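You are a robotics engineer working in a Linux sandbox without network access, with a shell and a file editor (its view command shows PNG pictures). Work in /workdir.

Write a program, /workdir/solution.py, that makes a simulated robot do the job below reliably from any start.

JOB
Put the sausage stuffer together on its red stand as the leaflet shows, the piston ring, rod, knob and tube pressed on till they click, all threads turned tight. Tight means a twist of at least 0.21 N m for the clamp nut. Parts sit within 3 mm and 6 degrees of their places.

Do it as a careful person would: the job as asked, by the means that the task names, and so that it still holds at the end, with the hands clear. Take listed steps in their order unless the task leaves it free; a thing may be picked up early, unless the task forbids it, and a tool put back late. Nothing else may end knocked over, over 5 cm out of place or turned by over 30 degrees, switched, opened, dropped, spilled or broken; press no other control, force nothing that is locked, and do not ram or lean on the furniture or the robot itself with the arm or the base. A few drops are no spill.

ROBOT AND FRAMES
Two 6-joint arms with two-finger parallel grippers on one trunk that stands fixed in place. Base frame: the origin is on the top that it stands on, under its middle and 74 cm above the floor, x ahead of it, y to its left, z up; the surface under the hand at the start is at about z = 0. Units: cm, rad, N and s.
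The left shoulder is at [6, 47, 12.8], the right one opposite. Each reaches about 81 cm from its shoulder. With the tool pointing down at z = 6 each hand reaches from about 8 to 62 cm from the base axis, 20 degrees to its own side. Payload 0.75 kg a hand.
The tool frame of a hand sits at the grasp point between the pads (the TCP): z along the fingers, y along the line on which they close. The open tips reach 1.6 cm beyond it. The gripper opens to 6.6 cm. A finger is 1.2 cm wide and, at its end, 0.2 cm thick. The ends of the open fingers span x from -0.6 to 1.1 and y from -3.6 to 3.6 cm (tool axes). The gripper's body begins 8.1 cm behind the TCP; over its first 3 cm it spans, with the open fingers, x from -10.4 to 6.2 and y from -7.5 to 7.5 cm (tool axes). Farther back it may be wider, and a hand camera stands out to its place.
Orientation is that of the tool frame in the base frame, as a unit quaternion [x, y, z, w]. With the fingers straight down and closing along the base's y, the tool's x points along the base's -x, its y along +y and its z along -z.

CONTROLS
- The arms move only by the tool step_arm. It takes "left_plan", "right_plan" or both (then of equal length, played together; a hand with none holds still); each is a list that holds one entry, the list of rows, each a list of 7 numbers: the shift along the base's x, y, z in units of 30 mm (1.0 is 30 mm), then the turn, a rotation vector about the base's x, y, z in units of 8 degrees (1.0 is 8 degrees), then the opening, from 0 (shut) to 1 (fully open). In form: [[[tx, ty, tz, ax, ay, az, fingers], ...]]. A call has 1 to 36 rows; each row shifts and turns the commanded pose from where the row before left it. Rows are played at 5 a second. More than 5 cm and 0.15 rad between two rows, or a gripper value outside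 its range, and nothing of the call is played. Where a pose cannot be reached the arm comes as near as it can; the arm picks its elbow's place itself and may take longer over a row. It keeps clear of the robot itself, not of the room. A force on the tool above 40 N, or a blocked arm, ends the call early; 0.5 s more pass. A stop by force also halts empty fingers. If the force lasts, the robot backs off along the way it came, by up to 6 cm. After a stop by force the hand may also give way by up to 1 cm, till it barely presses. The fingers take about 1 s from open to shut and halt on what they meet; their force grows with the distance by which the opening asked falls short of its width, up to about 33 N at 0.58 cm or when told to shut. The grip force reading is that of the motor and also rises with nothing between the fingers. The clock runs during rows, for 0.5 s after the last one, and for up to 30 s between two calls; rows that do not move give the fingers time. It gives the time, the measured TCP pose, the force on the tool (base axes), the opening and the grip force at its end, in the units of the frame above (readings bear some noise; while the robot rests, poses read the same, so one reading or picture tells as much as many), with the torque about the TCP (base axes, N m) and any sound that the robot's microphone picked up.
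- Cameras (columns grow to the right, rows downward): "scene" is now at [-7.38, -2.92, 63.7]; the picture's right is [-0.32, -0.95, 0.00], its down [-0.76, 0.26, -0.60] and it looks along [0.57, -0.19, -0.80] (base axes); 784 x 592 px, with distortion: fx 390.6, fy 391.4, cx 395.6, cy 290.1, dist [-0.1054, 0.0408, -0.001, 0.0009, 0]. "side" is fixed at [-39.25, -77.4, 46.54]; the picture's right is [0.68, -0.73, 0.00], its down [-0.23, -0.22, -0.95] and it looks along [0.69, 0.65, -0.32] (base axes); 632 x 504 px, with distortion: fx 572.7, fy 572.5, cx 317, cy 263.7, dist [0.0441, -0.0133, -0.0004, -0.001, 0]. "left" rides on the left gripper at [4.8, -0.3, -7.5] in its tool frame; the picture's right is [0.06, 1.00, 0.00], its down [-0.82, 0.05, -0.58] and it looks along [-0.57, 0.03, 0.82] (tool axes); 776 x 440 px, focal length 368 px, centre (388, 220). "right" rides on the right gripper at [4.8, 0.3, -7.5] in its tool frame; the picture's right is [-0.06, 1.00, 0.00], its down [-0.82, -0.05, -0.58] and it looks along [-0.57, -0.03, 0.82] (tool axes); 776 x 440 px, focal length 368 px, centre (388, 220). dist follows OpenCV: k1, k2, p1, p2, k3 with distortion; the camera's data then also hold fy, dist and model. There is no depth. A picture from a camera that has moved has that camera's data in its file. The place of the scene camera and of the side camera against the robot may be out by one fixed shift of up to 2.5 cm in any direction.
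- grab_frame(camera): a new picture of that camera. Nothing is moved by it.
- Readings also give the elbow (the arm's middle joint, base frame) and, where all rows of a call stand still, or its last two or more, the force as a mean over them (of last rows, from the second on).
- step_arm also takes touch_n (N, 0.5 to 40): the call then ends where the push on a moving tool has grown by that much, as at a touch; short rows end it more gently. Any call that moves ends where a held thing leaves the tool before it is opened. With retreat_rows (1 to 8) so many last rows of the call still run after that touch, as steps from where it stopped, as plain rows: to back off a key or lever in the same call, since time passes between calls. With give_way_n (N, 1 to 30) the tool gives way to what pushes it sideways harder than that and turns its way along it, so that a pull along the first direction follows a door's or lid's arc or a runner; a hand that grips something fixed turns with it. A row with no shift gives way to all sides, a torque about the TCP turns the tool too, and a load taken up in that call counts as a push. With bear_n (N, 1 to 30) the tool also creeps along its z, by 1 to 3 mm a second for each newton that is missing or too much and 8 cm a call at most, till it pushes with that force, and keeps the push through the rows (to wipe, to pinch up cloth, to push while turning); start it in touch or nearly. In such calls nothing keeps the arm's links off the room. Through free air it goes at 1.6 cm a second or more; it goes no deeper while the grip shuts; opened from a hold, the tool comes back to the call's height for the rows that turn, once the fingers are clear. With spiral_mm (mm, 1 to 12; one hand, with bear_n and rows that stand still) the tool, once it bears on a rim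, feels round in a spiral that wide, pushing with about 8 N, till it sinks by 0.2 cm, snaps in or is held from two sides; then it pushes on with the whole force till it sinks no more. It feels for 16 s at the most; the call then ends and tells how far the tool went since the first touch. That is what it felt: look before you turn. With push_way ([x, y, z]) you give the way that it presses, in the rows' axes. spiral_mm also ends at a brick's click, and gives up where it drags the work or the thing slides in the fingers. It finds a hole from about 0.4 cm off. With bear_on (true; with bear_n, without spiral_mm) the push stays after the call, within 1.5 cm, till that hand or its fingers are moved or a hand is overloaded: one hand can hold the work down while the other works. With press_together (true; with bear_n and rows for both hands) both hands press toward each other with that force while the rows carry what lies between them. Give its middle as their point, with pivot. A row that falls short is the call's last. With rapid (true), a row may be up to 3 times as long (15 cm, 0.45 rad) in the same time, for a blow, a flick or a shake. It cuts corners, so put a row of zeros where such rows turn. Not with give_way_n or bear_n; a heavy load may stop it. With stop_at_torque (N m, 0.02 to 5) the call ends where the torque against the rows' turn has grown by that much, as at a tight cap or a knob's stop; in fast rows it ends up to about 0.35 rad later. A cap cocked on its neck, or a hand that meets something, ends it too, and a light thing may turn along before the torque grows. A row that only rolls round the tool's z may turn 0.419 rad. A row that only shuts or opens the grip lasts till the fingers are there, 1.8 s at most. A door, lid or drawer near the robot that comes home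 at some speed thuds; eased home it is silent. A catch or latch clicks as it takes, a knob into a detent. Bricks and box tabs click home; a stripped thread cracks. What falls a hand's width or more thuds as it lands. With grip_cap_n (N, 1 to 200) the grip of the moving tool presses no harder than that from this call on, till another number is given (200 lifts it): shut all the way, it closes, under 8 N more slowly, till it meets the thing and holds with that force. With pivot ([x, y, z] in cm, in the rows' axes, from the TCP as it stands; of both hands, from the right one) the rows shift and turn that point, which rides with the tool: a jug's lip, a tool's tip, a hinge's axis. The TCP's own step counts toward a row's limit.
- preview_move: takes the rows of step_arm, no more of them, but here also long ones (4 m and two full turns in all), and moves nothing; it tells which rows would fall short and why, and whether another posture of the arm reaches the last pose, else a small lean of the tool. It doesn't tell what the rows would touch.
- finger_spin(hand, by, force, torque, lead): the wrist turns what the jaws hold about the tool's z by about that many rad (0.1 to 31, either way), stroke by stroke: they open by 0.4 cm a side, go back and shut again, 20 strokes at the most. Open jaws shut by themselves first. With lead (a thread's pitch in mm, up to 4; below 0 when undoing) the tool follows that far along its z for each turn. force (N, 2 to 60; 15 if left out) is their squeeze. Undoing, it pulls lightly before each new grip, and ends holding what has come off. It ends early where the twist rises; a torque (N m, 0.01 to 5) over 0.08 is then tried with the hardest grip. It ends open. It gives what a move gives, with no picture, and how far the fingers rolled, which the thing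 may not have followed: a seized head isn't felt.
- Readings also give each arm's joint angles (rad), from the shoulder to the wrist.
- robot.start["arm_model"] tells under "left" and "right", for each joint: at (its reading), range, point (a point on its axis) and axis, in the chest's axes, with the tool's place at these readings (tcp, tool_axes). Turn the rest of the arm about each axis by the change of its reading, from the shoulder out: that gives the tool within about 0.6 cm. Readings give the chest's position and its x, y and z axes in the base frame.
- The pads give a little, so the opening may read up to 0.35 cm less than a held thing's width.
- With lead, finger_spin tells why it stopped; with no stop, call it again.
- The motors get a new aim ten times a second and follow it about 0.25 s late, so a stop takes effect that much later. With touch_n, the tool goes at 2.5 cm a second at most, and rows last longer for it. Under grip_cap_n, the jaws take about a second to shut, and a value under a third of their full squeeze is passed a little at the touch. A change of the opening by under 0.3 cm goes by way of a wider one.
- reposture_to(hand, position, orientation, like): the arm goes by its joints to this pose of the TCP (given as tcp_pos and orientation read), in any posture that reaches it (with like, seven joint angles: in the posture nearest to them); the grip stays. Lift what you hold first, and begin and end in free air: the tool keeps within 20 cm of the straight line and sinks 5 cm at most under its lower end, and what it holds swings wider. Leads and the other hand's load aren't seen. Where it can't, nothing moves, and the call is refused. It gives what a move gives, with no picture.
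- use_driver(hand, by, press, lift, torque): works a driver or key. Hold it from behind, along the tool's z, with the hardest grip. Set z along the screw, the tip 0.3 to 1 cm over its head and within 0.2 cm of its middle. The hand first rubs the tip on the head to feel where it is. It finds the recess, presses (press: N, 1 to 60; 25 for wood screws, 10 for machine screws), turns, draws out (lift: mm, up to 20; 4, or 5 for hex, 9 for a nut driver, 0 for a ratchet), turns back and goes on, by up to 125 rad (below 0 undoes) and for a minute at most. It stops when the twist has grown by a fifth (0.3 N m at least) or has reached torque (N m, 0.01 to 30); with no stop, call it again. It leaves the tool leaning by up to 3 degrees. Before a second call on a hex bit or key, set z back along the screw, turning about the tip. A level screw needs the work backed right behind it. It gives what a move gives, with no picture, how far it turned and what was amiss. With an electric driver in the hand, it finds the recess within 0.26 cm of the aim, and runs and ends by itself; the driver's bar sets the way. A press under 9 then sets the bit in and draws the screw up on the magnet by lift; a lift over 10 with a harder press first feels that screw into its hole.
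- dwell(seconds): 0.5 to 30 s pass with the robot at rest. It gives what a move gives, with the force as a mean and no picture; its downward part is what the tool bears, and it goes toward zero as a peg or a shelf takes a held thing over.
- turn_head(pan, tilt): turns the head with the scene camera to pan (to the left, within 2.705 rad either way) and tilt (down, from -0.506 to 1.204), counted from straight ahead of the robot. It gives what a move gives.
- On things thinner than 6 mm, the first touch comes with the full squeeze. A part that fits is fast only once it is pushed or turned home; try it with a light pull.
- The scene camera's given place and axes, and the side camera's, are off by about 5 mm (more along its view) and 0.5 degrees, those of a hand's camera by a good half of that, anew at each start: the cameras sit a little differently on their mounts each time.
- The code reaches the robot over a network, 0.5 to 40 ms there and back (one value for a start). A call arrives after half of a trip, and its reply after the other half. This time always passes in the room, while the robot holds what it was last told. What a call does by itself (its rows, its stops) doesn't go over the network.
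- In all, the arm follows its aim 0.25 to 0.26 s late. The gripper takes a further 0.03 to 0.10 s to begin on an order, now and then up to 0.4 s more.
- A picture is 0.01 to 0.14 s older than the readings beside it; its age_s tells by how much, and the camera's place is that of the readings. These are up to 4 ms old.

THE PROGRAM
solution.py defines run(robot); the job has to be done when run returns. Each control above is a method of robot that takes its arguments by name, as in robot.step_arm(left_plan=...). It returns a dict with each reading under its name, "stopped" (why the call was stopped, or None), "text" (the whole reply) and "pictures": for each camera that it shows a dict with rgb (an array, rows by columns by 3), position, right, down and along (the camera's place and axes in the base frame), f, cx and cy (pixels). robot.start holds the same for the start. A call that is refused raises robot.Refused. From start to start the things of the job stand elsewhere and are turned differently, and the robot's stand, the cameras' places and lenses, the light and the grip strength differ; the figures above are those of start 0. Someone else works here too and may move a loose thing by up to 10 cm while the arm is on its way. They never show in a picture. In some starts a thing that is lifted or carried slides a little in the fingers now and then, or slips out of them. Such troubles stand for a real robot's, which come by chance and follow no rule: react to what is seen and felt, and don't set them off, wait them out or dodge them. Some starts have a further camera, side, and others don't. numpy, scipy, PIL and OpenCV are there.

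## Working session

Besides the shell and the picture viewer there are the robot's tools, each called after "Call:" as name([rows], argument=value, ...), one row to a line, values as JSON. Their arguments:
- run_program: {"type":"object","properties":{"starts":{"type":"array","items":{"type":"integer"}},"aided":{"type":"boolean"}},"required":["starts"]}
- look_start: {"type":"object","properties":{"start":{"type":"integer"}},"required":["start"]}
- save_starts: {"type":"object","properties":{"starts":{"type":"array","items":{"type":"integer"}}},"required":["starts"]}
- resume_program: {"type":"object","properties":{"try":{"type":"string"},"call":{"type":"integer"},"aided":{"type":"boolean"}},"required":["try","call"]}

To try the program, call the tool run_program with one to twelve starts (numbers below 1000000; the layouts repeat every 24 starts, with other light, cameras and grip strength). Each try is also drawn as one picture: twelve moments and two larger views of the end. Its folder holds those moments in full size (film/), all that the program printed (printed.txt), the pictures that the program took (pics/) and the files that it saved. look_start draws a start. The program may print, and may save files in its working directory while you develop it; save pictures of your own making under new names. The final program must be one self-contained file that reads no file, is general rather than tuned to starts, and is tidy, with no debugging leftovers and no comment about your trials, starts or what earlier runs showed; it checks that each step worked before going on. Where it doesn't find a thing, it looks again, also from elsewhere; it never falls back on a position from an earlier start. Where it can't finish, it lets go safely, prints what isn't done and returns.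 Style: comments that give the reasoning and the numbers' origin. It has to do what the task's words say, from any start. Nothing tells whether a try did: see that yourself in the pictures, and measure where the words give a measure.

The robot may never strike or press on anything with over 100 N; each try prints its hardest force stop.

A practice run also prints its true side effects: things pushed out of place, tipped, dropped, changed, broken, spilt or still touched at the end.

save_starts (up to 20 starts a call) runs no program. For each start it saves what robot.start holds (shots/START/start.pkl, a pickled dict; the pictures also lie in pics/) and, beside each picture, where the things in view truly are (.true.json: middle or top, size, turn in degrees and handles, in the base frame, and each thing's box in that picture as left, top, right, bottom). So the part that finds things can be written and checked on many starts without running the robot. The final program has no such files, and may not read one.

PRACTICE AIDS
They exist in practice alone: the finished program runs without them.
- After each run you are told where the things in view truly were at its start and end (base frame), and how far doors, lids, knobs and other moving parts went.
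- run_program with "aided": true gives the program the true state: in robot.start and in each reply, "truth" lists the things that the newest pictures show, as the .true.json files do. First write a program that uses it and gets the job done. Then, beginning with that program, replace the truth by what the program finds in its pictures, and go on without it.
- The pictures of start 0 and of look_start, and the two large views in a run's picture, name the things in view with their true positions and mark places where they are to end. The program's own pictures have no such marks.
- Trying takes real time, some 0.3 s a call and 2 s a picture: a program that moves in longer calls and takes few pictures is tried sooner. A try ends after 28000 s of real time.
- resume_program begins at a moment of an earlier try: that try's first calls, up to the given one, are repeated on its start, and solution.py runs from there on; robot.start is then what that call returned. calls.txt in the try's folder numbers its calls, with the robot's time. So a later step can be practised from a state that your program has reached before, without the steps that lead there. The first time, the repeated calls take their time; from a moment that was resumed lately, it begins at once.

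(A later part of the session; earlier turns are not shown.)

Call:
run_program(starts=[250,251,252,253,254,255,256,257,258,259,260,261])

```text
start 250: the program ran to its end; ended at 821 s after 534 calls; force stops 0; side effects: none; picture: runs/048_start250/film.png
truly, at the start (base frame, cm): base seal middle [30.9, -43.6, 2.0], turned 93.0 degrees; stuffer barrel middle [37.5, 4.6, 6.3], turned 179.0 degrees; piston middle [46.9, 4.6, 1.7], turned 31.0 degrees; yoke bar middle [27.0, -31.5, 0.6], turned -9.0 degrees; guide bush middle [20.3, -20.2, 1.0], turned 171.0 degrees; piston ring middle [40.2, -43.0, 2.1], turned 93.0 degrees; push rod middle [47.7, -42.6, 8.3], turned 93.0 degrees; clamp nut middle [18.6, -12.6, 0.8], turned 112.0 degrees; clamp nut middle [30.4, -6.1, 0.8], turned -166.0 degrees; palm knob middle [12.4, -0.2, 1.7], turned 1.0 degrees; stuffing tube middle [44.0, -23.0, 1.2], turned -58.0 degrees; walnut base middle [32.4, 46.7, 5.7], turned -90.0 degrees; candle cup middle [45.4, 39.2, 1.6], turned 90.0 degrees; leaflet middle [62.3, 46.7, 13.3], turned -90.0 degrees; parts rest middle [38.7, -43.1, 1.9], turned 3.0 degrees; candle middle [36.9, 72.0, 4.4], turned 90.0 degrees
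truly, at the end (base frame, cm): base seal middle [35.9, -15.7, 4.9], turned -149.0 degrees; stuffer barrel middle [36.0, -15.8, 11.3], turned 62.0 degrees; piston middle [35.9, -15.8, 6.8], turned 12.0 degrees; yoke bar middle [35.9, -15.7, 18.2], turned 90.0 degrees; guide bush middle [35.9, -15.8, 18.7], turned 156.0 degrees; piston ring middle [35.9, -15.8, 6.4], turned 103.0 degrees; push rod middle [35.9, -15.8, 14.4], turned 132.0 degrees; clamp nut middle [35.9, -21.2, 19.6], turned 115.0 degrees; clamp nut middle [35.9, -10.4, 19.6], turned 111.0 degrees; palm knob middle [35.9, -15.8, 22.4], turned -41.0 degrees; stuffing tube middle [25.6, -15.8, 3.0], turned -90.0 degrees; walnut base middle [32.4, 46.7, 5.7], turned -90.0 degrees; candle cup middle [45.4, 39.2, 1.6], turned 90.0 degrees; leaflet middle [62.3, 46.7, 13.3], turned -90.0 degrees; parts rest middle [38.7, -43.1, 1.9], turned 3.0 degrees; candle middle [36.9, 72.0, 4.4], turned 90.0 degrees
mount seal: there is nothing between the fingers
mount piston: the barrel has to be put aside first
mount yoke: there is nothing between the fingers
The stuffer is together.

start 251: the program ran to its end; ended at 802 s after 536 calls; force stops 0; side effects: none; picture: runs/048_start251/film.png
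truly, at the start (base frame, cm): base seal middle [26.1, -42.1, 2.0], turned 99.0 degrees; stuffer barrel middle [24.8, -0.8, 6.3], turned -167.0 degrees; piston middle [35.1, 0.8, 1.7], turned -25.0 degrees; yoke bar middle [18.2, -30.6, 0.6], turned -4.0 degrees; guide bush middle [47.3, -1.5, 1.0], turned 161.0 degrees; piston ring middle [35.3, -40.7, 2.1], turned 99.0 degrees; push rod middle [42.7, -39.6, 8.3], turned 99.0 degrees; clamp nut middle [15.6, 10.0, 0.8], turned 125.0 degrees; clamp nut middle [25.3, -17.6, 0.8], turned 38.0 degrees; palm knob middle [46.3, 8.7, 1.7], turned -58.0 degrees; stuffing tube middle [42.8, -27.5, 1.2], turned -36.0 degrees; walnut base middle [32.4, 46.7, 5.7], turned -90.0 degrees; candle cup middle [45.4, 39.2, 1.6], turned 90.0 degrees; parts rest middle [33.8, -40.9, 1.9], turned 9.0 degrees; leaflet middle [62.3, 46.7, 13.3], turned -90.0 degrees; candle middle [36.9, 72.0, 4.4], turned 90.0 degrees
truly, at the end (base frame, cm): base seal middle [35.9, -15.8, 4.9], turned 133.0 degrees; stuffer barrel middle [35.9, -15.7, 11.4], turned -125.0 degrees; piston middle [35.8, -15.7, 6.8], turned -21.0 degrees; yoke bar middle [35.9, -15.8, 18.2], turned 90.0 degrees; guide bush middle [35.9, -15.8, 18.7], turned -24.0 degrees; piston ring middle [35.8, -15.7, 6.4], turned 102.0 degrees; push rod middle [35.9, -15.7, 14.4], turned 126.0 degrees; clamp nut middle [35.9, -21.2, 19.6], turned 144.0 degrees; clamp nut middle [35.9, -10.4, 19.6], turned -142.0 degrees; palm knob middle [35.9, -15.7, 22.4], turned -23.0 degrees; stuffing tube middle [25.6, -15.8, 3.0], turned -90.0 degrees; walnut base middle [32.4, 46.7, 5.7], turned -90.0 degrees; candle cup middle [45.4, 39.2, 1.6], turned 90.0 degrees; parts rest middle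 [33.8, -40.9, 1.9], turned 9.0 degrees; leaflet middle [62.3, 46.7, 13.3], turned -90.0 degrees; candle middle [36.9, 72.0, 4.4], turned 90.0 degrees
The stuffer is together.

start 252: the program ran to its end; ended at 684 s after 473 calls; force stops 0; side effects: none; picture: runs/048_start252/film.png
truly, at the start (base frame, cm): base seal middle [22.2, -45.1, 2.0], turned 82.0 degrees; stuffer barrel middle [30.6, -5.9, 6.3], turned -138.0 degrees; piston middle [21.0, -15.3, 1.7], turned 167.0 degrees; yoke bar middle [15.3, -28.2, 0.6], turned -130.0 degrees; guide bush middle [37.5, 4.8, 1.0], turned 18.0 degrees; piston ring middle [31.4, -46.3, 2.1], turned 82.0 degrees; push rod middle [38.9, -47.4, 8.3], turned 82.0 degrees; clamp nut middle [29.7, -35.9, 0.8], turned -87.0 degrees; clamp nut middle [27.1, -13.7, 0.8], turned 0.0 degrees; palm knob middle [19.5, -1.7, 1.7], turned -166.0 degrees; stuffing tube middle [42.0, -33.2, 1.2], turned -82.0 degrees; walnut base middle [32.4, 41.7, 5.7], turned -90.0 degrees; leaflet middle [62.3, 41.7, 13.3], turned -90.0 degrees; parts rest middle [30.0, -46.1, 1.9], turned -8.0 degrees; candle cup middle [45.4, 34.2, 1.6], turned 90.0 degrees; candle middle [36.9, 67.0, 4.4], turned 90.0 degrees
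truly, at the end (base frame, cm): base seal middle [35.9, -20.8, 4.9], turned 133.0 degrees; stuffer barrel middle [35.9, -20.8, 11.3], turned -120.0 degrees; piston middle [35.9, -20.8, 6.8], turned 146.0 degrees; yoke bar middle [35.8, -20.8, 18.2], turned -90.0 degrees; guide bush middle [35.9, -20.8, 18.7], turned -4.0 degrees; piston ring middle [35.9, -20.8, 6.4], turned -152.0 degrees; push rod middle [35.9, -20.7, 14.4], turned 129.0 degrees; clamp nut middle [35.9, -15.4, 19.6], turned -138.0 degrees; clamp nut middle [35.9, -26.2, 19.6], turned -49.0 degrees; palm knob middle [35.9, -20.7, 22.4], turned 156.0 degrees; stuffing tube middle [25.6, -20.8, 3.0], turned -90.0 degrees; walnut base middle [32.4, 41.7, 5.7], turned -90.0 degrees; leaflet middle [62.3, 41.7, 13.3], turned -90.0 degrees; parts rest middle [29.9, -46.1, 1.9], turned -8.0 degrees; candle cup middle [45.4, 34.2, 1.6], turned 90.0 degrees; candle middle [36.9, 67.0, 4.4], turned 90.0 degrees
mount ring: there is nothing between the fingers
The stuffer is together.

start 253: the program ran to its end; ended at 671 s after 467 calls; force stops 0; side effects: none; picture: runs/048_start253/film.png
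truly, at the start (base frame, cm): base seal middle [30.0, -41.3, 2.0], turned 75.0 degrees; stuffer barrel middle [35.5, -1.2, 6.3], turned 171.0 degrees; piston middle [21.4, 3.9, 1.7], turned -23.0 degrees; yoke bar middle [26.9, -29.6, 0.6], turned 178.0 degrees; guide bush middle [47.0, -10.7, 1.0], turned 115.0 degrees; piston ring middle [39.0, -43.7, 2.1], turned 75.0 degrees; push rod middle [46.3, -45.6, 8.3], turned 75.0 degrees; clamp nut middle [15.9, -19.7, 0.8], turned -180.0 degrees; clamp nut middle [24.3, -7.8, 0.8], turned 22.0 degrees; palm knob middle [26.2, -21.8, 1.7], turned 12.0 degrees; stuffing tube middle [41.0, -27.8, 1.2], turned -41.0 degrees; walnut base middle [32.4, 46.7, 5.7], turned -90.0 degrees; candle cup middle [45.4, 39.2, 1.6], turned 90.0 degrees; leaflet middle [62.3, 46.7, 13.3], turned -90.0 degrees; parts rest middle [37.6, -43.3, 1.9], turned -15.0 degrees; candle middle [36.9, 72.0, 4.4], turned 90.0 degrees
truly, at the end (base frame, cm): base seal middle [35.9, -15.8, 4.9], turned 114.0 degrees; stuffer barrel middle [35.8, -15.8, 11.3], turned -125.0 degrees; piston middle [35.9, -15.7, 6.8], turned -48.0 degrees; yoke bar middle [36.0, -15.8, 18.2], turned -90.0 degrees; guide bush middle [35.9, -15.8, 18.7], turned 41.0 degrees; piston ring middle [35.9, -15.7, 6.4], turned 98.0 degrees; push rod middle [35.9, -15.7, 14.4], turned 124.0 degrees; clamp nut middle [35.9, -21.2, 19.6], turned -168.0 degrees; clamp nut middle [35.9, -10.4, 19.6], turned -53.0 degrees; palm knob middle [35.9, -15.7, 22.4], turned -108.0 degrees; stuffing tube middle [25.6, -15.8, 3.0], turned -90.0 degrees; walnut base middle [32.4, 46.7, 5.7], turned -90.0 degrees; candle cup middle [45.4, 39.2, 1.6], turned 90.0 degrees; leaflet middle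 [62.3, 46.7, 13.3], turned -90.0 degrees; parts rest middle [37.6, -43.3, 1.9], turned -15.0 degrees; candle middle [36.9, 72.0, 4.4], turned 90.0 degrees
The stuffer is together.

start 254: the program ran to its end; ended at 711 s after 481 calls; force stops 0; side effects: none; picture: runs/048_start254/film.png
truly, at the start (base frame, cm): base seal middle [23.8, -47.8, 2.0], turned 95.0 degrees; stuffer barrel middle [40.1, 0.9, 6.3], turned 73.0 degrees; piston middle [24.6, 1.3, 1.7], turned 35.0 degrees; yoke bar middle [40.9, -12.6, 0.6], turned 64.0 degrees; guide bush middle [7.4, -11.6, 1.0], turned 111.0 degrees; piston ring middle [33.1, -47.0, 2.1], turned 95.0 degrees; push rod middle [40.5, -46.3, 8.3], turned 95.0 degrees; clamp nut middle [28.0, -7.2, 0.8], turned 89.0 degrees; clamp nut middle [22.1, -22.3, 0.8], turned 71.0 degrees; palm knob middle [10.4, -18.0, 1.7], turned -157.0 degrees; stuffing tube middle [39.0, -28.1, 1.2], turned -51.0 degrees; walnut base middle [27.4, 41.7, 5.7], turned -90.0 degrees; candle middle [31.9, 67.0, 4.4], turned 90.0 degrees; candle cup middle [40.4, 34.2, 1.6], turned 90.0 degrees; candle middle [38.9, 67.0, 4.4], turned 90.0 degrees; leaflet middle [57.3, 41.7, 13.3], turned -90.0 degrees
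truly, at the end (base frame, cm): base seal middle [30.9, -20.8, 4.9], turned 151.0 degrees; stuffer barrel middle [30.9, -20.7, 11.4], turned 79.0 degrees; piston middle [30.8, -20.7, 6.8], turned 27.0 degrees; yoke bar middle [30.9, -20.7, 18.2], turned 90.0 degrees; guide bush middle [30.9, -20.7, 18.7], turned 64.0 degrees; piston ring middle [30.8, -20.7, 6.4], turned 73.0 degrees; push rod middle [30.8, -20.7, 14.4], turned 147.0 degrees; clamp nut middle [30.9, -26.2, 19.6], turned 102.0 degrees; clamp nut middle [30.9, -15.4, 19.6], turned -171.0 degrees; palm knob middle [30.8, -20.7, 22.4], turned 173.0 degrees; stuffing tube middle [20.6, -20.8, 3.0], turned -90.0 degrees; walnut base middle [27.4, 41.7, 5.7], turned -90.0 degrees; candle middle [31.9, 67.0, 4.4], turned 90.0 degrees; candle cup middle [40.4, 34.2, 1.6], turned 90.0 degrees; candle middle [38.9, 67.0, 4.4], turned 90.0 degrees; leaflet middle [57.3, 41.7, 13.3], turned -90.0 degrees
mount tube: the tube needs another grip
The stuffer is together.

start 255: the program ran to its end; ended at 814 s after 583 calls; force stops 0; side effects: none; picture: runs/048_start255/film.png
truly, at the start (base frame, cm): base seal middle [22.0, -44.2, 2.0], turned 99.0 degrees; stuffer barrel middle [23.1, -1.8, 6.3], turned -16.0 degrees; piston middle [33.7, -2.1, 1.7], turned -12.0 degrees; yoke bar middle [23.6, -31.3, 0.6], turned 1.0 degrees; guide bush middle [19.9, -10.0, 1.0], turned -91.0 degrees; piston ring middle [31.2, -42.7, 2.1], turned 99.0 degrees; push rod middle [38.6, -41.6, 8.3], turned 99.0 degrees; clamp nut middle [40.5, -10.4, 0.8], turned -82.0 degrees; clamp nut middle [42.0, -22.7, 0.8], turned -171.0 degrees; palm knob middle [14.0, -23.2, 1.7], turned 97.0 degrees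; stuffing tube middle [37.5, -33.4, 1.2], turned -89.0 degrees; walnut base middle [27.4, 46.7, 5.7], turned -90.0 degrees; candle cup middle [40.4, 39.2, 1.6], turned 90.0 degrees; parts rest middle [29.8, -43.0, 1.9], turned 9.0 degrees; leaflet middle [57.3, 46.7, 13.3], turned -90.0 degrees; candle middle [31.9, 72.0, 4.4], turned 90.0 degrees
truly, at the end (base frame, cm): base seal middle [31.0, -15.7, 4.9], turned 136.0 degrees; stuffer barrel middle [30.9, -15.8, 11.4], turned 22.0 degrees; piston middle [30.9, -15.8, 6.8], turned -4.0 degrees; yoke bar middle [30.8, -15.7, 18.2], turned 90.0 degrees; guide bush middle [30.9, -15.7, 18.7], turned -123.0 degrees; piston ring middle [30.9, -15.8, 6.4], turned 106.0 degrees; push rod middle [30.9, -15.8, 14.4], turned 144.0 degrees; clamp nut middle [30.9, -21.2, 19.6], turned -37.0 degrees; clamp nut middle [30.9, -10.4, 19.6], turned 129.0 degrees; palm knob middle [30.9, -15.8, 22.4], turned 75.0 degrees; stuffing tube middle [20.6, -15.8, 3.0], turned -90.0 degrees; walnut base middle [27.4, 46.7, 5.7], turned -90.0 degrees; candle cup middle [40.4, 39.2, 1.6], turned 90.0 degrees; parts rest middle [29.8, -43.0, 1.9], turned 9.0 degrees; leaflet middle [57.3, 46.7, 13.3], turned -90.0 degrees; candle middle [31.9, 72.0, 4.4], turned 90.0 degrees
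mount bush: the bush has been moved
tighten nut 2: there is nothing between the fingers
The stuffer is together.

start 256: the program ran to its end; ended at 636 s after 442 calls; force stops 0; side effects: none; picture: runs/048_start256/film.png
truly, at the start (base frame, cm): base seal middle [26.4, -43.7, 2.0], turned 84.0 degrees; stuffer barrel middle [46.6, -19.2, 6.3], turned -84.0 degrees; piston middle [16.9, -3.0, 1.7], turned -92.0 degrees; yoke bar middle [21.1, -28.9, 0.6], turned -102.0 degrees; guide bush middle [46.0, 4.7, 1.0], turned 133.0 degrees; piston ring middle [35.7, -44.6, 2.1], turned 84.0 degrees; push rod middle [43.2, -45.3, 8.3], turned 84.0 degrees; clamp nut middle [31.5, -33.4, 0.8], turned 84.0 degrees; clamp nut middle [23.7, -15.5, 0.8], turned -80.0 degrees; palm knob middle [41.4, -2.2, 1.7], turned -27.0 degrees; stuffing tube middle [44.6, -33.3, 1.2], turned -69.0 degrees; walnut base middle [32.4, 41.7, 5.7], turned -90.0 degrees; parts rest middle [34.2, -44.5, 1.9], turned -6.0 degrees; leaflet middle [62.3, 41.7, 13.3], turned -90.0 degrees; candle cup middle [45.4, 34.2, 1.6], turned 90.0 degrees; candle middle [36.9, 67.0, 4.4], turned 90.0 degrees
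truly, at the end (base frame, cm): base seal middle [35.9, -20.8, 4.8], turned 126.0 degrees; stuffer barrel middle [36.0, -20.8, 11.3], turned -62.0 degrees; piston middle [36.0, -20.7, 6.8], turned -115.0 degrees; yoke bar middle [36.0, -20.7, 18.2], turned -90.0 degrees; guide bush middle [36.0, -20.7, 18.7], turned 150.0 degrees; piston ring middle [36.0, -20.7, 6.4], turned 106.0 degrees; push rod middle [36.0, -20.7, 14.4], turned 134.0 degrees; clamp nut middle [35.9, -26.2, 19.6], turned 133.0 degrees; clamp nut middle [35.9, -15.4, 19.6], turned 177.0 degrees; palm knob middle [36.0, -20.7, 22.4], turned -135.0 degrees; stuffing tube middle [25.6, -20.8, 3.0], turned -90.0 degrees; walnut base middle [32.4, 41.7, 5.7], turned -90.0 degrees; parts rest middle [34.2, -44.5, 1.9], turned -6.0 degrees; leaflet middle [62.3, 41.7, 13.3], turned -90.0 degrees; candle cup middle [45.4, 34.2, 1.6], turned 90.0 degrees; candle middle [36.9, 67.0, 4.4], turned 90.0 degrees
The stuffer is together.

start 257: the program ran to its end; ended at 902 s after 601 calls; force stops 0; side effects: none; picture: runs/048_start257/film.png
truly, at the start (base frame, cm): base seal middle [23.4, -40.6, 2.0], turned 73.0 degrees; stuffer barrel middle [20.6, 3.2, 6.3], turned 48.0 degrees; piston middle [9.4, -14.9, 1.7], turned 39.0 degrees; yoke bar middle [10.3, -25.6, 0.6], turned -155.0 degrees; guide bush middle [41.5, 0.5, 1.0], turned 75.0 degrees; piston ring middle [32.3, -43.2, 2.1], turned 73.0 degrees; push rod middle [39.5, -45.4, 8.3], turned 73.0 degrees; clamp nut middle [29.9, -4.5, 0.8], turned 65.0 degrees; clamp nut middle [43.7, -11.9, 0.8], turned 100.0 degrees; palm knob middle [19.9, -14.5, 1.7], turned 64.0 degrees; stuffing tube middle [40.3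, -25.6, 1.2], turned -35.0 degrees; walnut base middle [27.4, 46.7, 5.7], turned -90.0 degrees; parts rest middle [30.9, -42.8, 1.9], turned -17.0 degrees; candle cup middle [40.4, 39.2, 1.6], turned 90.0 degrees; leaflet middle [57.3, 46.7, 13.3], turned -90.0 degrees; candle middle [31.9, 72.0, 4.4], turned 90.0 degrees
truly, at the end (base frame, cm): base seal middle [31.0, -15.8, 4.9], turned 111.0 degrees; stuffer barrel middle [30.9, -15.8, 11.3], turned 34.0 degrees; piston middle [30.8, -15.8, 6.8], turned 20.0 degrees; yoke bar middle [30.9, -15.8, 18.2], turned -90.0 degrees; guide bush middle [30.9, -15.8, 18.7], turned -111.0 degrees; piston ring middle [30.8, -15.8, 6.4], turned -21.0 degrees; push rod middle [30.8, -15.8, 14.4], turned 124.0 degrees; clamp nut middle [30.9, -10.4, 19.6], turned -128.0 degrees; clamp nut middle [30.9, -21.2, 19.6], turned 145.0 degrees; palm knob middle [30.8, -15.8, 22.4], turned -20.0 degrees; stuffing tube middle [20.6, -15.8, 3.0], turned -90.0 degrees; walnut base middle [27.4, 46.7, 5.7], turned -90.0 degrees; parts rest middle [30.9, -42.8, 1.9], turned -16.0 degrees; candle cup middle [40.4, 39.2, 1.6], turned 90.0 degrees; leaflet middle [57.3, 46.7, 13.3], turned -90.0 degrees; candle middle [31.9, 72.0, 4.4], turned 90.0 degrees
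mount piston: the piston has been moved
mount ring: the ring doesn't go in
mount ring: there is nothing between the fingers
The stuffer is together.

start 258: the program ran to its end; ended at 742 s after 514 calls; force stops 0; side effects: none; picture: runs/048_start258/film.png
truly, at the start (base frame, cm): base seal middle [23.7, -45.2, 2.0], turned 103.0 degrees; stuffer barrel middle [40.0, -19.9, 6.3], turned -6.0 degrees; piston middle [17.8, 8.5, 1.7], turned 36.0 degrees; yoke bar middle [14.2, -29.2, 0.6], turned -137.0 degrees; guide bush middle [31.1, -2.6, 1.0], turned -169.0 degrees; piston ring middle [32.7, -43.0, 2.1], turned 103.0 degrees; push rod middle [40.0, -41.3, 8.3], turned 103.0 degrees; clamp nut middle [13.2, -13.4, 0.8], turned 11.0 degrees; clamp nut middle [20.9, 1.1, 0.8], turned -7.0 degrees; palm knob middle [33.6, 9.4, 1.7], turned -134.0 degrees; stuffing tube middle [34.1, -32.7, 1.2], turned -90.0 degrees; walnut base middle [27.4, 46.7, 5.7], turned -90.0 degrees; candle cup middle [40.4, 39.2, 1.6], turned 90.0 degrees; parts rest middle [31.3, -43.4, 1.9], turned 13.0 degrees; leaflet middle [57.3, 46.7, 13.3], turned -90.0 degrees; candle middle [31.9, 72.0, 4.4], turned 90.0 degrees
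truly, at the end (base frame, cm): base seal middle [30.9, -15.8, 4.9], turned 160.0 degrees; stuffer barrel middle [30.8, -15.8, 11.3], turned -45.0 degrees; piston middle [30.8, -15.7, 6.8], turned 16.0 degrees; yoke bar middle [30.8, -15.7, 18.2], turned -90.0 degrees; guide bush middle [30.8, -15.7, 18.7], turned -166.0 degrees; piston ring middle [30.8, -15.7, 6.4], turned -171.0 degrees; push rod middle [30.8, -15.7, 14.4], turned 156.0 degrees; clamp nut middle [30.9, -10.4, 19.6], turned -98.0 degrees; clamp nut middle [30.9, -21.2, 19.6], turned -10.0 degrees; palm knob middle [30.8, -15.7, 22.4], turned -146.0 degrees; stuffing tube middle [20.6, -15.8, 3.0], turned -90.0 degrees; walnut base middle [27.4, 46.7, 5.7], turned -90.0 degrees; candle cup middle [40.4, 39.2, 1.6], turned 90.0 degrees; parts rest middle [31.3, -43.4, 1.9], turned 13.0 degrees; leaflet middle [57.3, 46.7, 13.3], turned -90.0 degrees; candle middle [31.9, 72.0, 4.4], turned 90.0 degrees
mount tube: the tube has been moved
The stuffer is together.

start 259: the program ran to its end; ended at 665 s after 449 calls; force stops 0; side effects: none; picture: runs/048_start259/film.png
truly, at the start (base frame, cm): base seal middle [24.6, -41.7, 2.0], turned 99.0 degrees; stuffer barrel middle [27.0, 1.0, 6.3], turned -2.0 degrees; piston middle [11.8, -2.1, 1.7], turned 72.0 degrees; yoke bar middle [9.6, -25.2, 0.6], turned -10.0 degrees; guide bush middle [17.5, -12.0, 1.0], turned -3.0 degrees; piston ring middle [33.8, -40.3, 2.1], turned 99.0 degrees; push rod middle [41.2, -39.1, 8.3], turned 99.0 degrees; clamp nut middle [26.6, -6.2, 0.8], turned 157.0 degrees; clamp nut middle [15.0, 8.6, 0.8], turned 73.0 degrees; palm knob middle [36.3, -4.7, 1.7], turned -112.0 degrees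; stuffing tube middle [35.1, -29.0, 1.2], turned -95.0 degrees; walnut base middle [27.4, 46.7, 5.7], turned -90.0 degrees; candle cup middle [40.4, 39.2, 1.6], turned 90.0 degrees; parts rest middle [32.3, -40.5, 1.9], turned 9.0 degrees; leaflet middle [57.3, 46.7, 13.3], turned -90.0 degrees; candle middle [31.9, 72.0, 4.4], turned 90.0 degrees
truly, at the end (base frame, cm): base seal middle [30.9, -15.8, 4.9], turned 137.0 degrees; stuffer barrel middle [30.9, -15.8, 11.4], turned -10.0 degrees; piston middle [30.9, -15.8, 6.8], turned 51.0 degrees; yoke bar middle [30.9, -15.8, 18.2], turned -90.0 degrees; guide bush middle [30.9, -15.7, 18.7], turned -26.0 degrees; piston ring middle [30.9, -15.8, 6.4], turned 106.0 degrees; push rod middle [30.9, -15.7, 14.4], turned 136.0 degrees; clamp nut middle [30.9, -10.4, 19.6], turned 99.0 degrees; clamp nut middle [30.9, -21.2, 19.6], turned 96.0 degrees; palm knob middle [30.9, -15.7, 22.4], turned -148.0 degrees; stuffing tube middle [20.6, -15.8, 3.0], turned -90.0 degrees; walnut base middle [27.4, 46.7, 5.7], turned -90.0 degrees; candle cup middle [40.4, 39.2, 1.6], turned 90.0 degrees; parts rest middle [32.2, -40.5, 1.9], turned 9.0 degrees; leaflet middle [57.3, 46.7, 13.3], turned -90.0 degrees; candle middle [31.9, 72.0, 4.4], turned 90.0 degrees
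The stuffer is together.

start 260: the program ran to its end; ended at 705 s after 498 calls; force stops 0; side effects: none; picture: runs/048_start260/film.png
truly, at the start (base frame, cm): base seal middle [24.9, -39.1, 2.0], turned 81.0 degrees; stuffer barrel middle [39.9, 6.5, 6.3], turned 97.0 degrees; piston middle [11.6, 8.0, 1.7], turned 76.0 degrees; yoke bar middle [14.9, -10.7, 0.6], turned 93.0 degrees; guide bush middle [27.2, 3.2, 1.0], turned 2.0 degrees; piston ring middle [34.1, -40.5, 2.1], turned 81.0 degrees; push rod middle [41.5, -41.7, 8.3], turned 81.0 degrees; clamp nut middle [34.8, -3.4, 0.8], turned 155.0 degrees; clamp nut middle [37.3, -31.8, 0.8], turned -92.0 degrees; palm knob middle [42.5, -8.5, 1.7], turned -113.0 degrees; stuffing tube middle [27.6, -26.3, 1.2], turned -100.0 degrees; walnut base middle [27.4, 46.7, 5.7], turned -90.0 degrees; candle cup middle [40.4, 39.2, 1.6], turned 90.0 degrees; parts rest middle [32.6, -40.3, 1.9], turned -9.0 degrees; leaflet middle [57.3, 46.7, 13.3], turned -90.0 degrees; candle middle [31.9, 72.0, 4.4], turned 90.0 degrees
truly, at the end (base frame, cm): base seal middle [30.9, -15.8, 4.9], turned 107.0 degrees; stuffer barrel middle [30.9, -15.7, 11.3], turned 151.0 degrees; piston middle [30.8, -15.7, 6.8], turned 44.0 degrees; yoke bar middle [30.8, -15.8, 18.2], turned 90.0 degrees; guide bush middle [30.8, -15.8, 18.7], turned -18.0 degrees; piston ring middle [30.8, -15.7, 6.4], turned 105.0 degrees; push rod middle [30.8, -15.7, 14.4], turned 121.0 degrees; clamp nut middle [30.9, -21.2, 19.6], turned 149.0 degrees; clamp nut middle [30.9, -10.4, 19.6], turned -107.0 degrees; palm knob middle [30.8, -15.7, 22.4], turned -103.0 degrees; stuffing tube middle [20.6, -15.8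, 3.0], turned -90.0 degrees; walnut base middle [27.4, 46.7, 5.7], turned -90.0 degrees; candle cup middle [40.4, 39.2, 1.6], turned 90.0 degrees; parts rest middle [32.5, -40.3, 1.9], turned -9.0 degrees; leaflet middle [57.3, 46.7, 13.3], turned -90.0 degrees; candle middle [31.9, 72.0, 4.4], turned 90.0 degrees
The stuffer is together.

start 261: the program ran to its end; ended at 669 s after 452 calls; force stops 0; side effects: none; picture: runs/048_start261/film.png
truly, at the start (base frame, cm): base seal middle [21.5, -38.9, 2.0], turned 89.0 degrees; stuffer barrel middle [14.5, 3.9, 6.3], turned -65.0 degrees; piston middle [30.2, 6.1, 1.7], turned 18.0 degrees; yoke bar middle [14.0, -9.1, 0.6], turned 155.0 degrees; guide bush middle [41.5, -17.5, 1.0], turned 105.0 degrees; piston ring middle [30.8, -39.0, 2.1], turned 89.0 degrees; push rod middle [38.3, -39.1, 8.3], turned 89.0 degrees; clamp nut middle [31.6, -3.4, 0.8], turned 147.0 degrees; clamp nut middle [10.4, -18.4, 0.8], turned -173.0 degrees; palm knob middle [22.0, -21.8, 1.7], turned 48.0 degrees; stuffing tube middle [38.0, -25.8, 1.2], turned -53.0 degrees; walnut base middle [27.4, 46.7, 5.7], turned -90.0 degrees; parts rest middle [29.3, -39.0, 1.9], turned -1.0 degrees; candle cup middle [40.4, 39.2, 1.6], turned 90.0 degrees; leaflet middle [57.3, 46.7, 13.3], turned -90.0 degrees; candle middle [31.9, 72.0, 4.4], turned 90.0 degrees
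truly, at the end (base frame, cm): base seal middle [30.9, -15.7, 4.9], turned 113.0 degrees; stuffer barrel middle [30.8, -15.8, 11.3], turned -92.0 degrees; piston middle [30.8, -15.7, 6.8], turned -4.0 degrees; yoke bar middle [30.8, -15.7, 18.2], turned 90.0 degrees; guide bush middle [30.9, -15.7, 18.7], turned -161.0 degrees; piston ring middle [30.8, -15.7, 6.4], turned 100.0 degrees; push rod middle [30.8, -15.7, 14.4], turned 133.0 degrees; clamp nut middle [30.9, -21.2, 19.6], turned 99.0 degrees; clamp nut middle [30.9, -10.4, 19.6], turned 74.0 degrees; palm knob middle [30.8, -15.7, 22.4], turned -123.0 degrees; stuffing tube middle [20.6, -15.8, 3.0], turned -90.0 degrees; walnut base middle [27.4, 46.7, 5.7], turned -90.0 degrees; parts rest middle [29.2, -38.9, 1.9], turned 0.0 degrees; candle cup middle [40.4, 39.2, 1.6], turned 90.0 degrees; leaflet middle [57.3, 46.7, 13.3], turned -90.0 degrees; candle middle [31.9, 72.0, 4.4], turned 90.0 degrees
The stuffer is together.
```

```bash
cd /workdir && ls runs/048_start255 && cat runs/048_start255/printed.txt && grep -n -i "spin\|torque" runs/048_start255/calls.txt | cut -c1-260 | head -60; grep -n "def tighten" -A62 src/g_job.py
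```

```text
calls.txt
film
film.png
pics
printed.txt
solution.py
mount bush: the bush has been moved
tighten nut 2: there is nothing between the fingers
The stuffer is together.
728:    def tighten(self, name):
729-        """Turn a nut till the twist rises, and on in small steps till it is enough."""
730-        arm, nut, twist = self.arm, self.sight_nut(name)[0], 0
731-        for _ in range(8):
732-            if twist < ENOUGH_TWIST and not self.stroke(nut, 4, 0.12, 0.3):
733-                for _ in range(6):
734-                    if twist < TWIST:
735-                        arm.roll(0.035, 0.04)
736-                        twist = max(twist, arm.twist)
737-        if self.sight_nut(name)[1] > 0.5 or twist < ENOUGH_TWIST:
738-            raise Stuck(f"{name} doesn't come tight")
739-
740-    # ------------------------------------------------------------ mishaps
741-
742-    def leave(self):
743-        """Put down what is held, and take the open hand back to where it began."""
744-        if self.held:
745-            self.lay_down()
746-        self.arm.travel(self.home, opening=self.arm.OPEN)
747-        self.held = None
748-
749-    def attempt(self, step, *args):
750-        """Try a step till it works. A part that keeps failing gets a fresh grip."""
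751-        for k in range(10):
752-            try:
753-                getattr(self, step)(*args)
754-                return True
755-            except Stuck as trouble:
756-                print(f"{' '.join((step, *args))}: {trouble}")
757-                self.wants_regrip = isinstance(trouble, BadGrip) or k % 2 == 1
758-                if isinstance(trouble, Dropped):
759-                    if self.held:
760-                        self.last_seen[self.held[0]] = (self.arm.pose @ self.held[1])[:2, 3]
761-                    self.held, self.arm.opening = None, self.opening
762-        return False
763-
764-
```

View /workdir/runs/048_start255/film.png

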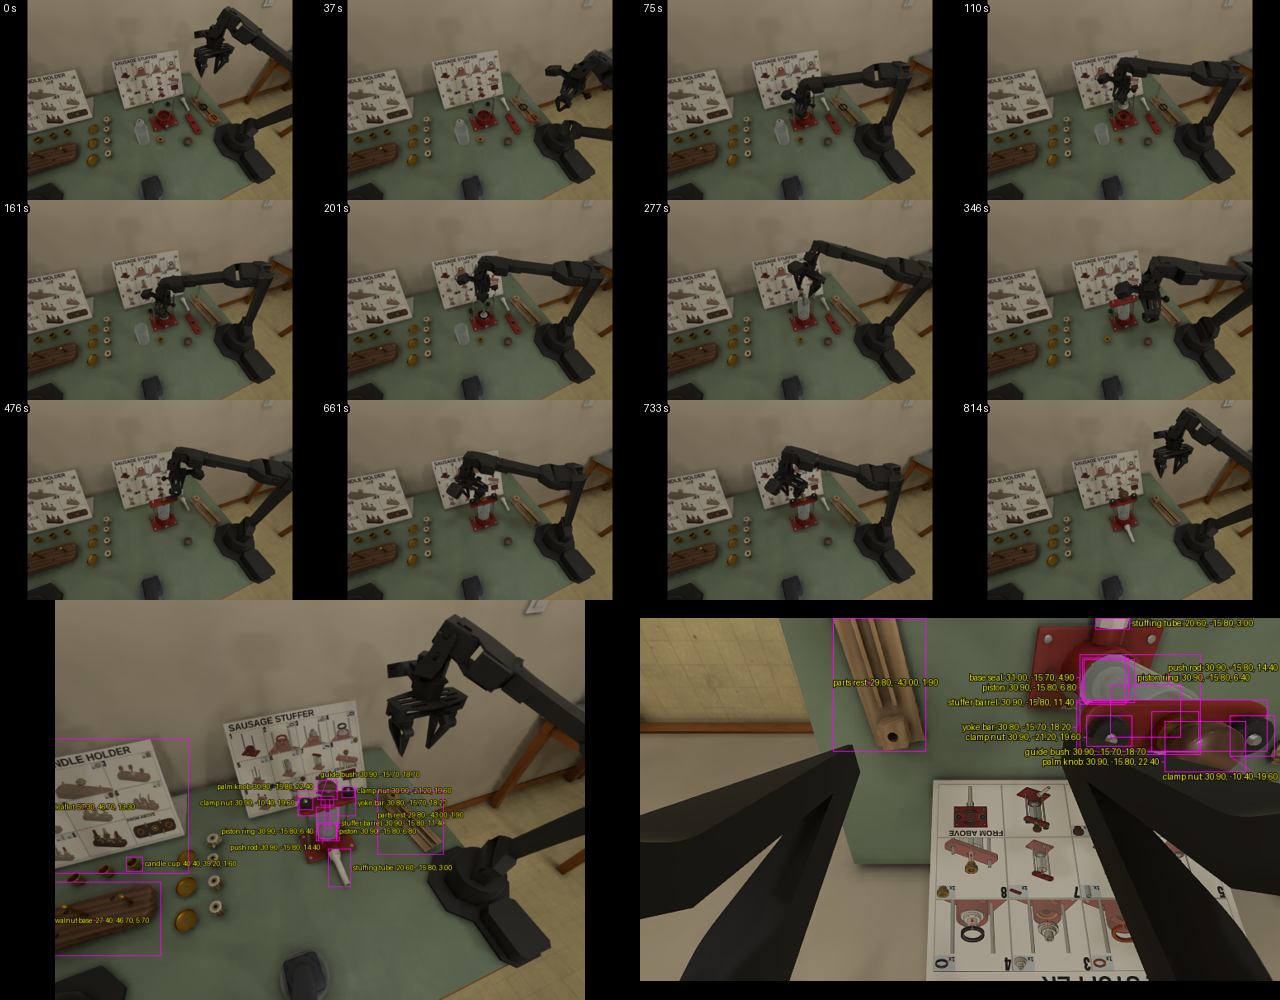

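```bash
cd /workdir && sed -n 1,5p runs/048_start255/calls.txt | cut -c1-200; awk 'NR>=340' runs/048_start255/calls.txt | cut -c1-110 | awk '{printf "%s | ", $0} NR%4==0{print ""}' | head -70; sed -n 668,738p src/g_job.py; ls runs/048_start255/pics | tr '\n' ' '
```

```text
1 0.1 s grab_frame
2 4.0 s step_arm
3 4.0 s grab_frame
4 6.3 s step_arm
5 6.3 s grab_frame
340 471.7 s step_arm | 341 475.1 s step_arm | 342 476.1 s step_arm | 343 476.8 s step_arm | 
344 477.7 s step_arm | 345 481.2 s step_arm | 346 481.9 s step_arm | 347 482.8 s step_arm | 
348 483.5 s step_arm | 349 486.8 s step_arm | 350 487.8 s step_arm | 351 488.5 s step_arm | 
352 489.4 s step_arm | 353 492.9 s step_arm | 354 493.6 s step_arm | 355 494.5 s step_arm | 
356 495.2 s step_arm | 357 498.5 s step_arm | 358 499.4 s step_arm | 359 500.2 s step_arm | 
360 501.1 s step_arm | 361 504.6 s step_arm | 362 505.4 s step_arm | 363 506.3 s step_arm | 
364 507.0 s step_arm | 365 510.4 s step_arm | 366 511.8 s step_arm | 367 513.3 s step_arm | 
368 513.3 s grab_frame | 369 520.2 s step_arm | 370 520.2 s grab_frame | 371 521.2 s step_arm | 
372 522.5 s step_arm | 373 523.9 s step_arm | 374 525.2 s step_arm | 375 526.5 s step_arm | 
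376 527.8 s step_arm | 377 529.1 s step_arm | 378 530.4 s step_arm | 379 531.8 s step_arm | 
380 533.2 s step_arm | 381 534.3 s step_arm | 382 535.2 s step_arm | 383 536.3 s step_arm | 
384 536.3 s grab_frame | 385 541.6 s step_arm | 386 541.6 s grab_frame | 387 542.9 s step_arm | 
388 544.2 s step_arm | 389 545.5 s step_arm | 390 546.8 s step_arm | 391 548.1 s step_arm | 
392 549.5 s step_arm | 393 550.8 s step_arm | 394 554.7 s step_arm | 395 555.4 s step_arm | 
396 556.3 s step_arm | 397 557.9 s step_arm | 398 557.9 s grab_frame | 399 558.9 s step_arm | 
400 560.5 s step_arm | 401 560.5 s grab_frame | 402 561.5 s step_arm | 403 562.5 s step_arm | 
404 563.4 s step_arm | 405 565.3 s step_arm | 406 566.0 s step_arm | 407 567.4 s step_arm | 
408 568.1 s step_arm | 409 571.9 s step_arm | 410 572.8 s step_arm | 411 573.5 s step_arm | 
412 574.4 s step_arm | 413 577.7 s step_arm | 414 578.5 s step_arm | 415 579.9 s step_arm | 
416 580.7 s step_arm | 417 584.0 s step_arm | 418 584.9 s step_arm | 419 585.6 s step_arm | 
420 586.5 s step_arm | 421 589.8 s step_arm | 422 590.5 s step_arm | 423 591.5 s step_arm | 
424 592.2 s step_arm | 425 595.5 s step_arm | 426 596.4 s step_arm | 427 597.1 s step_arm | 
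428 598.0 s step_arm | 429 601.3 s step_arm | 430 602.0 s step_arm | 431 602.9 s step_arm | 
432 603.7 s step_arm | 433 607.0 s step_arm | 434 607.9 s step_arm | 435 608.6 s step_arm | 
436 609.5 s step_arm | 437 613.2 s step_arm | 438 614.0 s step_arm | 439 615.0 s step_arm | 
440 615.7 s step_arm | 441 619.0 s step_arm | 442 619.9 s step_arm | 443 620.6 s step_arm | 
444 621.5 s step_arm | 445 625.1 s step_arm | 446 625.9 s step_arm | 447 627.2 s step_arm | 
448 628.5 s step_arm | 449 629.4 s step_arm | 450 630.1 s step_arm | 451 633.4 s step_arm | 
452 634.4 s step_arm | 453 636.3 s step_arm | 454 636.3 s grab_frame | 455 637.4 s step_arm | 
456 638.9 s step_arm | 457 638.9 s grab_frame | 458 640.0 s step_arm | 459 640.9 s step_arm | 
460 642.2 s step_arm | 461 643.1 s step_arm | 462 645.8 s step_arm | 463 646.5 s step_arm | 
464 647.4 s step_arm | 465 648.1 s step_arm | 466 655.5 s step_arm | 467 656.4 s step_arm | 
468 657.1 s step_arm | 469 658.0 s step_arm | 470 660.7 s step_arm | 471 661.5 s step_arm | 
472 662.5 s step_arm | 473 663.2 s step_arm | 474 671.4 s step_arm | 475 672.9 s step_arm | 
476 674.5 s step_arm | 477 674.5 s grab_frame | 478 675.6 s step_arm | 479 676.5 s step_arm | 
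480 677.8 s step_arm | 481 678.7 s step_arm | 482 680.8 s step_arm | 483 681.5 s step_arm | 
484 682.5 s step_arm | 485 683.2 s step_arm | 486 684.2 s step_arm | 487 684.9 s step_arm | 
488 685.6 s step_arm | 489 686.5 s step_arm | 490 688.1 s step_arm | 491 688.1 s grab_frame | 
492 689.1 s step_arm | 493 691.8 s step_arm | 494 691.8 s grab_frame | 495 692.8 s step_arm | 
496 694.0 s step_arm | 497 695.3 s step_arm | 498 696.6 s step_arm | 499 697.5 s step_arm | 
500 698.2 s step_arm | 501 698.9 s step_arm | 502 700.3 s step_arm | 503 701.0 s step_arm | 
504 711.5 s step_arm | 505 712.3 s step_arm | 506 713.0 s step_arm | 507 713.7 s step_arm | 
508 714.4 s step_arm | 509 715.3 s step_arm | 510 716.9 s step_arm | 511 716.9 s grab_frame | 
512 718.0 s step_arm | 513 720.4 s step_arm | 514 720.4 s grab_frame | 515 721.5 s step_arm | 
516 722.4 s step_arm | 517 723.3 s step_arm | 518 725.7 s step_arm | 519 726.6 s step_arm | 
520 727.5 s step_arm | 521 728.2 s step_arm | 522 729.2 s step_arm | 523 729.9 s step_arm | 
524 730.7 s step_arm | 525 731.6 s step_arm | 526 733.2 s step_arm | 527 733.2 s grab_frame | 
528 733.4 s grab_frame | 529 738.0 s step_arm | 530 738.0 s grab_frame | 531 739.0 s step_arm | 
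532 740.2 s step_arm | 533 741.6 s step_arm | 534 742.7 s step_arm | 535 742.7 s grab_frame | 
536 748.0 s step_arm | 537 748.0 s grab_frame | 538 749.2 s step_arm | 539 750.5 s step_arm | 
540 751.9 s step_arm | 541 753.2 s step_arm | 542 754.5 s step_arm | 543 755.8 s step_arm | 
544 756.7 s step_arm | 545 757.6 s step_arm | 546 758.5 s step_arm | 547 759.5 s step_arm | 
548 761.0 s step_arm | 549 761.0 s grab_frame | 550 767.0 s step_arm | 551 767.0 s grab_frame | 
552 768.3 s step_arm | 553 769.6 s step_arm | 554 770.9 s step_arm | 555 772.2 s step_arm | 
556 773.7 s step_arm | 557 774.6 s step_arm | 558 776.0 s step_arm | 559 777.3 s step_arm | 
560 778.8 s step_arm | 561 779.8 s step_arm | 562 781.1 s step_arm | 563 782.4 s step_arm | 
564 783.8 s step_arm | 565 785.1 s step_arm | 566 786.4 s step_arm | 567 787.9 s step_arm | 
568 788.8 s step_arm | 569 789.9 s step_arm | 570 789.9 s grab_frame | 571 800.4 s step_arm | 
572 800.4 s grab_frame | 573 801.4 s step_arm | 574 802.7 s step_arm | 575 804.0 s step_arm | 
576 805.1 s step_arm | 577 806.0 s step_arm | 578 807.0 s step_arm | 579 807.9 s step_arm | 
580 809.0 s step_arm | 581 810.7 s step_arm | 582 810.7 s grab_frame | 583 814.2 s step_arm | 
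            if name == "knob":  # tightening has shifted the yoke, and the bush and the rod with it
                self.confirm("bush")
            first = self.first_to_move(name)
            self.pick(first, 5 if first == "rod" else 2.5)  # the rod stands deep in its block
        if self.held[0] != name:
            raise Stuck(f"the {self.held[0]} has to be put aside first")
        getattr(self, "fit_" + kind_of(name))()

    # ------------------------------------------------------------ the nuts' threads

    def upright(self, nut, wrist):
        """Joints for the upright hand round a nut at this point, with the last joint at `wrist`."""
        q = self.arm.model.solve(shifted(*nut) @ shifted(z=0.6 + TIP) @ downward(0))
        if q is None:
            raise Stuck("a nut is out of reach")
        return np.r_[q[:5], wrist]

    def sight_nut(self, name):
        """Look at a nut from above. Returns the point to steer to, and its height above its seat."""
        arm = self.arm
        arm.grip(ROUND_NUT)
        arm.travel(self.upright(self.parts[name][:3, 3] + 3 * UP, arm.q[5]))
        picture = arm.look()
        fix = self.sight_stand(picture)
        T, share = seek(picture, SOLIDS["nut"], fix @ self.parts[name],
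                        spread([0.05, 0.05, 0.3], 0.2), self.bodies([name]))
        if share < SEEN:
            raise Stuck(f"{name} isn't on its tie rod")
        self.note(name, inv(fix) @ T)
        return T[:3, 3], self.parts[name][2, 3] - SEATS["nut"]

    def stroke(self, nut, angle, step, torque):
        """Wind the open hand back, grip the nut and turn it. False if the twist ended the stroke.
        Slipping fingers push the hand aside and rolling lets it creep, so it is centred twice."""
        arm = self.arm

        def centre():
            arm.settle(arm.model.true(self.upright(nut + 0.15 * UP, arm.q[5])), -UP, 0.2)

        arm.grip(ROUND_NUT)
        centre()
        arm.grip(ROUND_NUT)
        arm.roll(2.8 - angle - arm.aim[5], 0.4)  # the wrist ends at 3.1 rad
        centre()
        arm.grip(0)
        if not 2.5 < arm.width < 3.1:
            raise Stuck("the fingers missed a nut")
        arm.move(shifted(z=-0.15) @ arm.pose, free=False)
        return arm.roll(angle, step, stop_at_torque=torque)

    def run_down(self, name):
        """Spin a nut down till it is just above the yoke, so that the yoke stays level."""
        nut, height = self.sight_nut(name)
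        advance = PITCH * 5.6 / (2 * np.pi)
        for k in range(round((min(height, 0.8) - 0.15) / advance)):
            if not self.stroke(nut - k * advance * UP, 5.6, 0.4, 0.15):
                break
        if self.sight_nut(name)[1] > 0.55:
            raise Stuck(f"{name} hasn't gone down its thread")

    def tighten(self, name):
        """Turn a nut till the twist rises, and on in small steps till it is enough."""
        arm, nut, twist = self.arm, self.sight_nut(name)[0], 0
        for _ in range(8):
            if twist < ENOUGH_TWIST and not self.stroke(nut, 4, 0.12, 0.3):
                for _ in range(6):
                    if twist < TWIST:
                        arm.roll(0.035, 0.04)
                        twist = max(twist, arm.twist)
        if self.sight_nut(name)[1] > 0.5 or twist < ENOUGH_TWIST:
            raise Stuck(f"{name} doesn't come tight")
000_left.json 000_left.png 000_right.json 000_right.png 000_scene.json 000_scene.png 000_side.json 000_side.png 001_scene.json 001_scene.png 003_right.json 003_right.png 006_right.json 006_right.png 008_right.json 008_right.png 010_right.json 010_right.png 013_right.json 013_right.png 015_right.json 015_right.png 018_right.json 018_right.png 020_right.json 020_right.png 023_right.json 023_right.png 025_right.json 025_right.png 028_right.json 028_right.png 030_right.json 030_right.png 033_right.json 033_right.png 035_right.json 035_right.png 038_right.json 038_right.png 043_right.json 043_right.png 048_right.json 048_right.png 058_right.json 058_right.png 061_right.json 061_right.png 079_right.json 079_right.png 096_right.json 096_right.png 105_right.json 105_right.png 108_right.json 108_right.png 113_right.json 113_right.png 118_right.json 118_right.png 136_right.json 136_right.png 139_right.json 139_right.png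 144_right.json 144_right.png 149_right.json 149_right.png 164_right.json 164_right.png 181_right.json 181_right.png 182_right.json 182_right.png 184_right.json 184_right.png 189_right.json 189_right.png 196_right.json 196_right.png 197_right.json 197_right.png 199_right.json 199_right.png 206_right.json 206_right.png 208_right.json 208_right.png 211_right.json 211_right.png 227_right.json 227_right.png 229_right.json 229_right.png 238_right.json 238_right.png 240_right.json 240_right.png 246_right.json 246_right.png 254_right.json 254_right.png 272_right.json 272_right.png 278_right.json 278_right.png 281_right.json 281_right.png 283_right.json 283_right.png 285_right.json 285_right.png 287_right.json 287_right.png 298_right.json 298_right.png 300_right.json 300_right.png 312_right.json 312_right.png 323_right.json 323_right.png 326_right.json 326_right.png 341_right.json 341_right.png 344_right.json 344_right.png 352_right.json 352_right.png 355_right.json 355_right.png 410_right.json 410_right.png 412_right.json 412_right.png 427_right.json 427_right.png 429_right.json 429_right.png 441_right.json 441_right.png 445_right.json 445_right.png 500_right.json 500_right.png 503_right.json 503_right.png 524_right.json 524_right.png 538_right.json 538_right.png 541_right.json 541_right.png 559_right.json 559_right.png 562_right.json 562_right.png 575_right.json 575_right.png 576_right.json 576_right.png 579_right.json 579_right.png 584_right.json 584_right.png 586_right.json 586_right.png 598_right.json 598_right.png 600_right.json 600_right.png 620_right.json 620_right.png 622_right.json 622_right.png 632_right.json 632_right.png 
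```

```bash
cd /workdir && diff final_045.py final_048.py; cat src/h_run.py; ./build.sh
```

```text
760c760,761
<         """From where the red lies down to sub-pixel edges. Returns the share of outline found."""
---
>         """From where the red lies down to sub-pixel edges. Returns the share of outline found.
>         The yoke is red too, so the two rough sightings that stray most are left out."""
762c763
<             self.sightings = []
---
>             sightings, places = [], []
767c768,770
<                 self.sightings.append((q, inv(picture.camera) @ T, information, np.zeros(6)))
---
>                 sightings.append((q, inv(picture.camera) @ T, information, np.zeros(6)))
>                 places.append(T[:3, 3])
>             self.sightings = [sightings[k] for k in norm(places - np.median(places, 0), axis=1).argsort()[:-2]]
# One nut alone only rocks the yoke on the barrel, so the first to be tightened is taken twice.
STEPS = [("calibrate",), ("survey",),
         *[("mount", name) for name in ("seal", "piston", "ring", "rod", "barrel", "yoke", "bush")],
         *[(step, name) for name in ("nut 1", "nut 2") for step in ("mount", "run_down")],
         *[("tighten", name) for name in ("nut 2", "nut 1", "nut 2")],
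         ("mount", "knob"), ("mount", "tube")]


def run(robot):
    job = Job(robot)
    left = list(itertools.dropwhile(lambda step: job.attempt(*step), STEPS))
    if not job.attempt("leave"):
        left.append(("leave",))
    print("Not done: " + ", ".join(map(" ".join, left)) if left else "The stuffer is together.")
built
```

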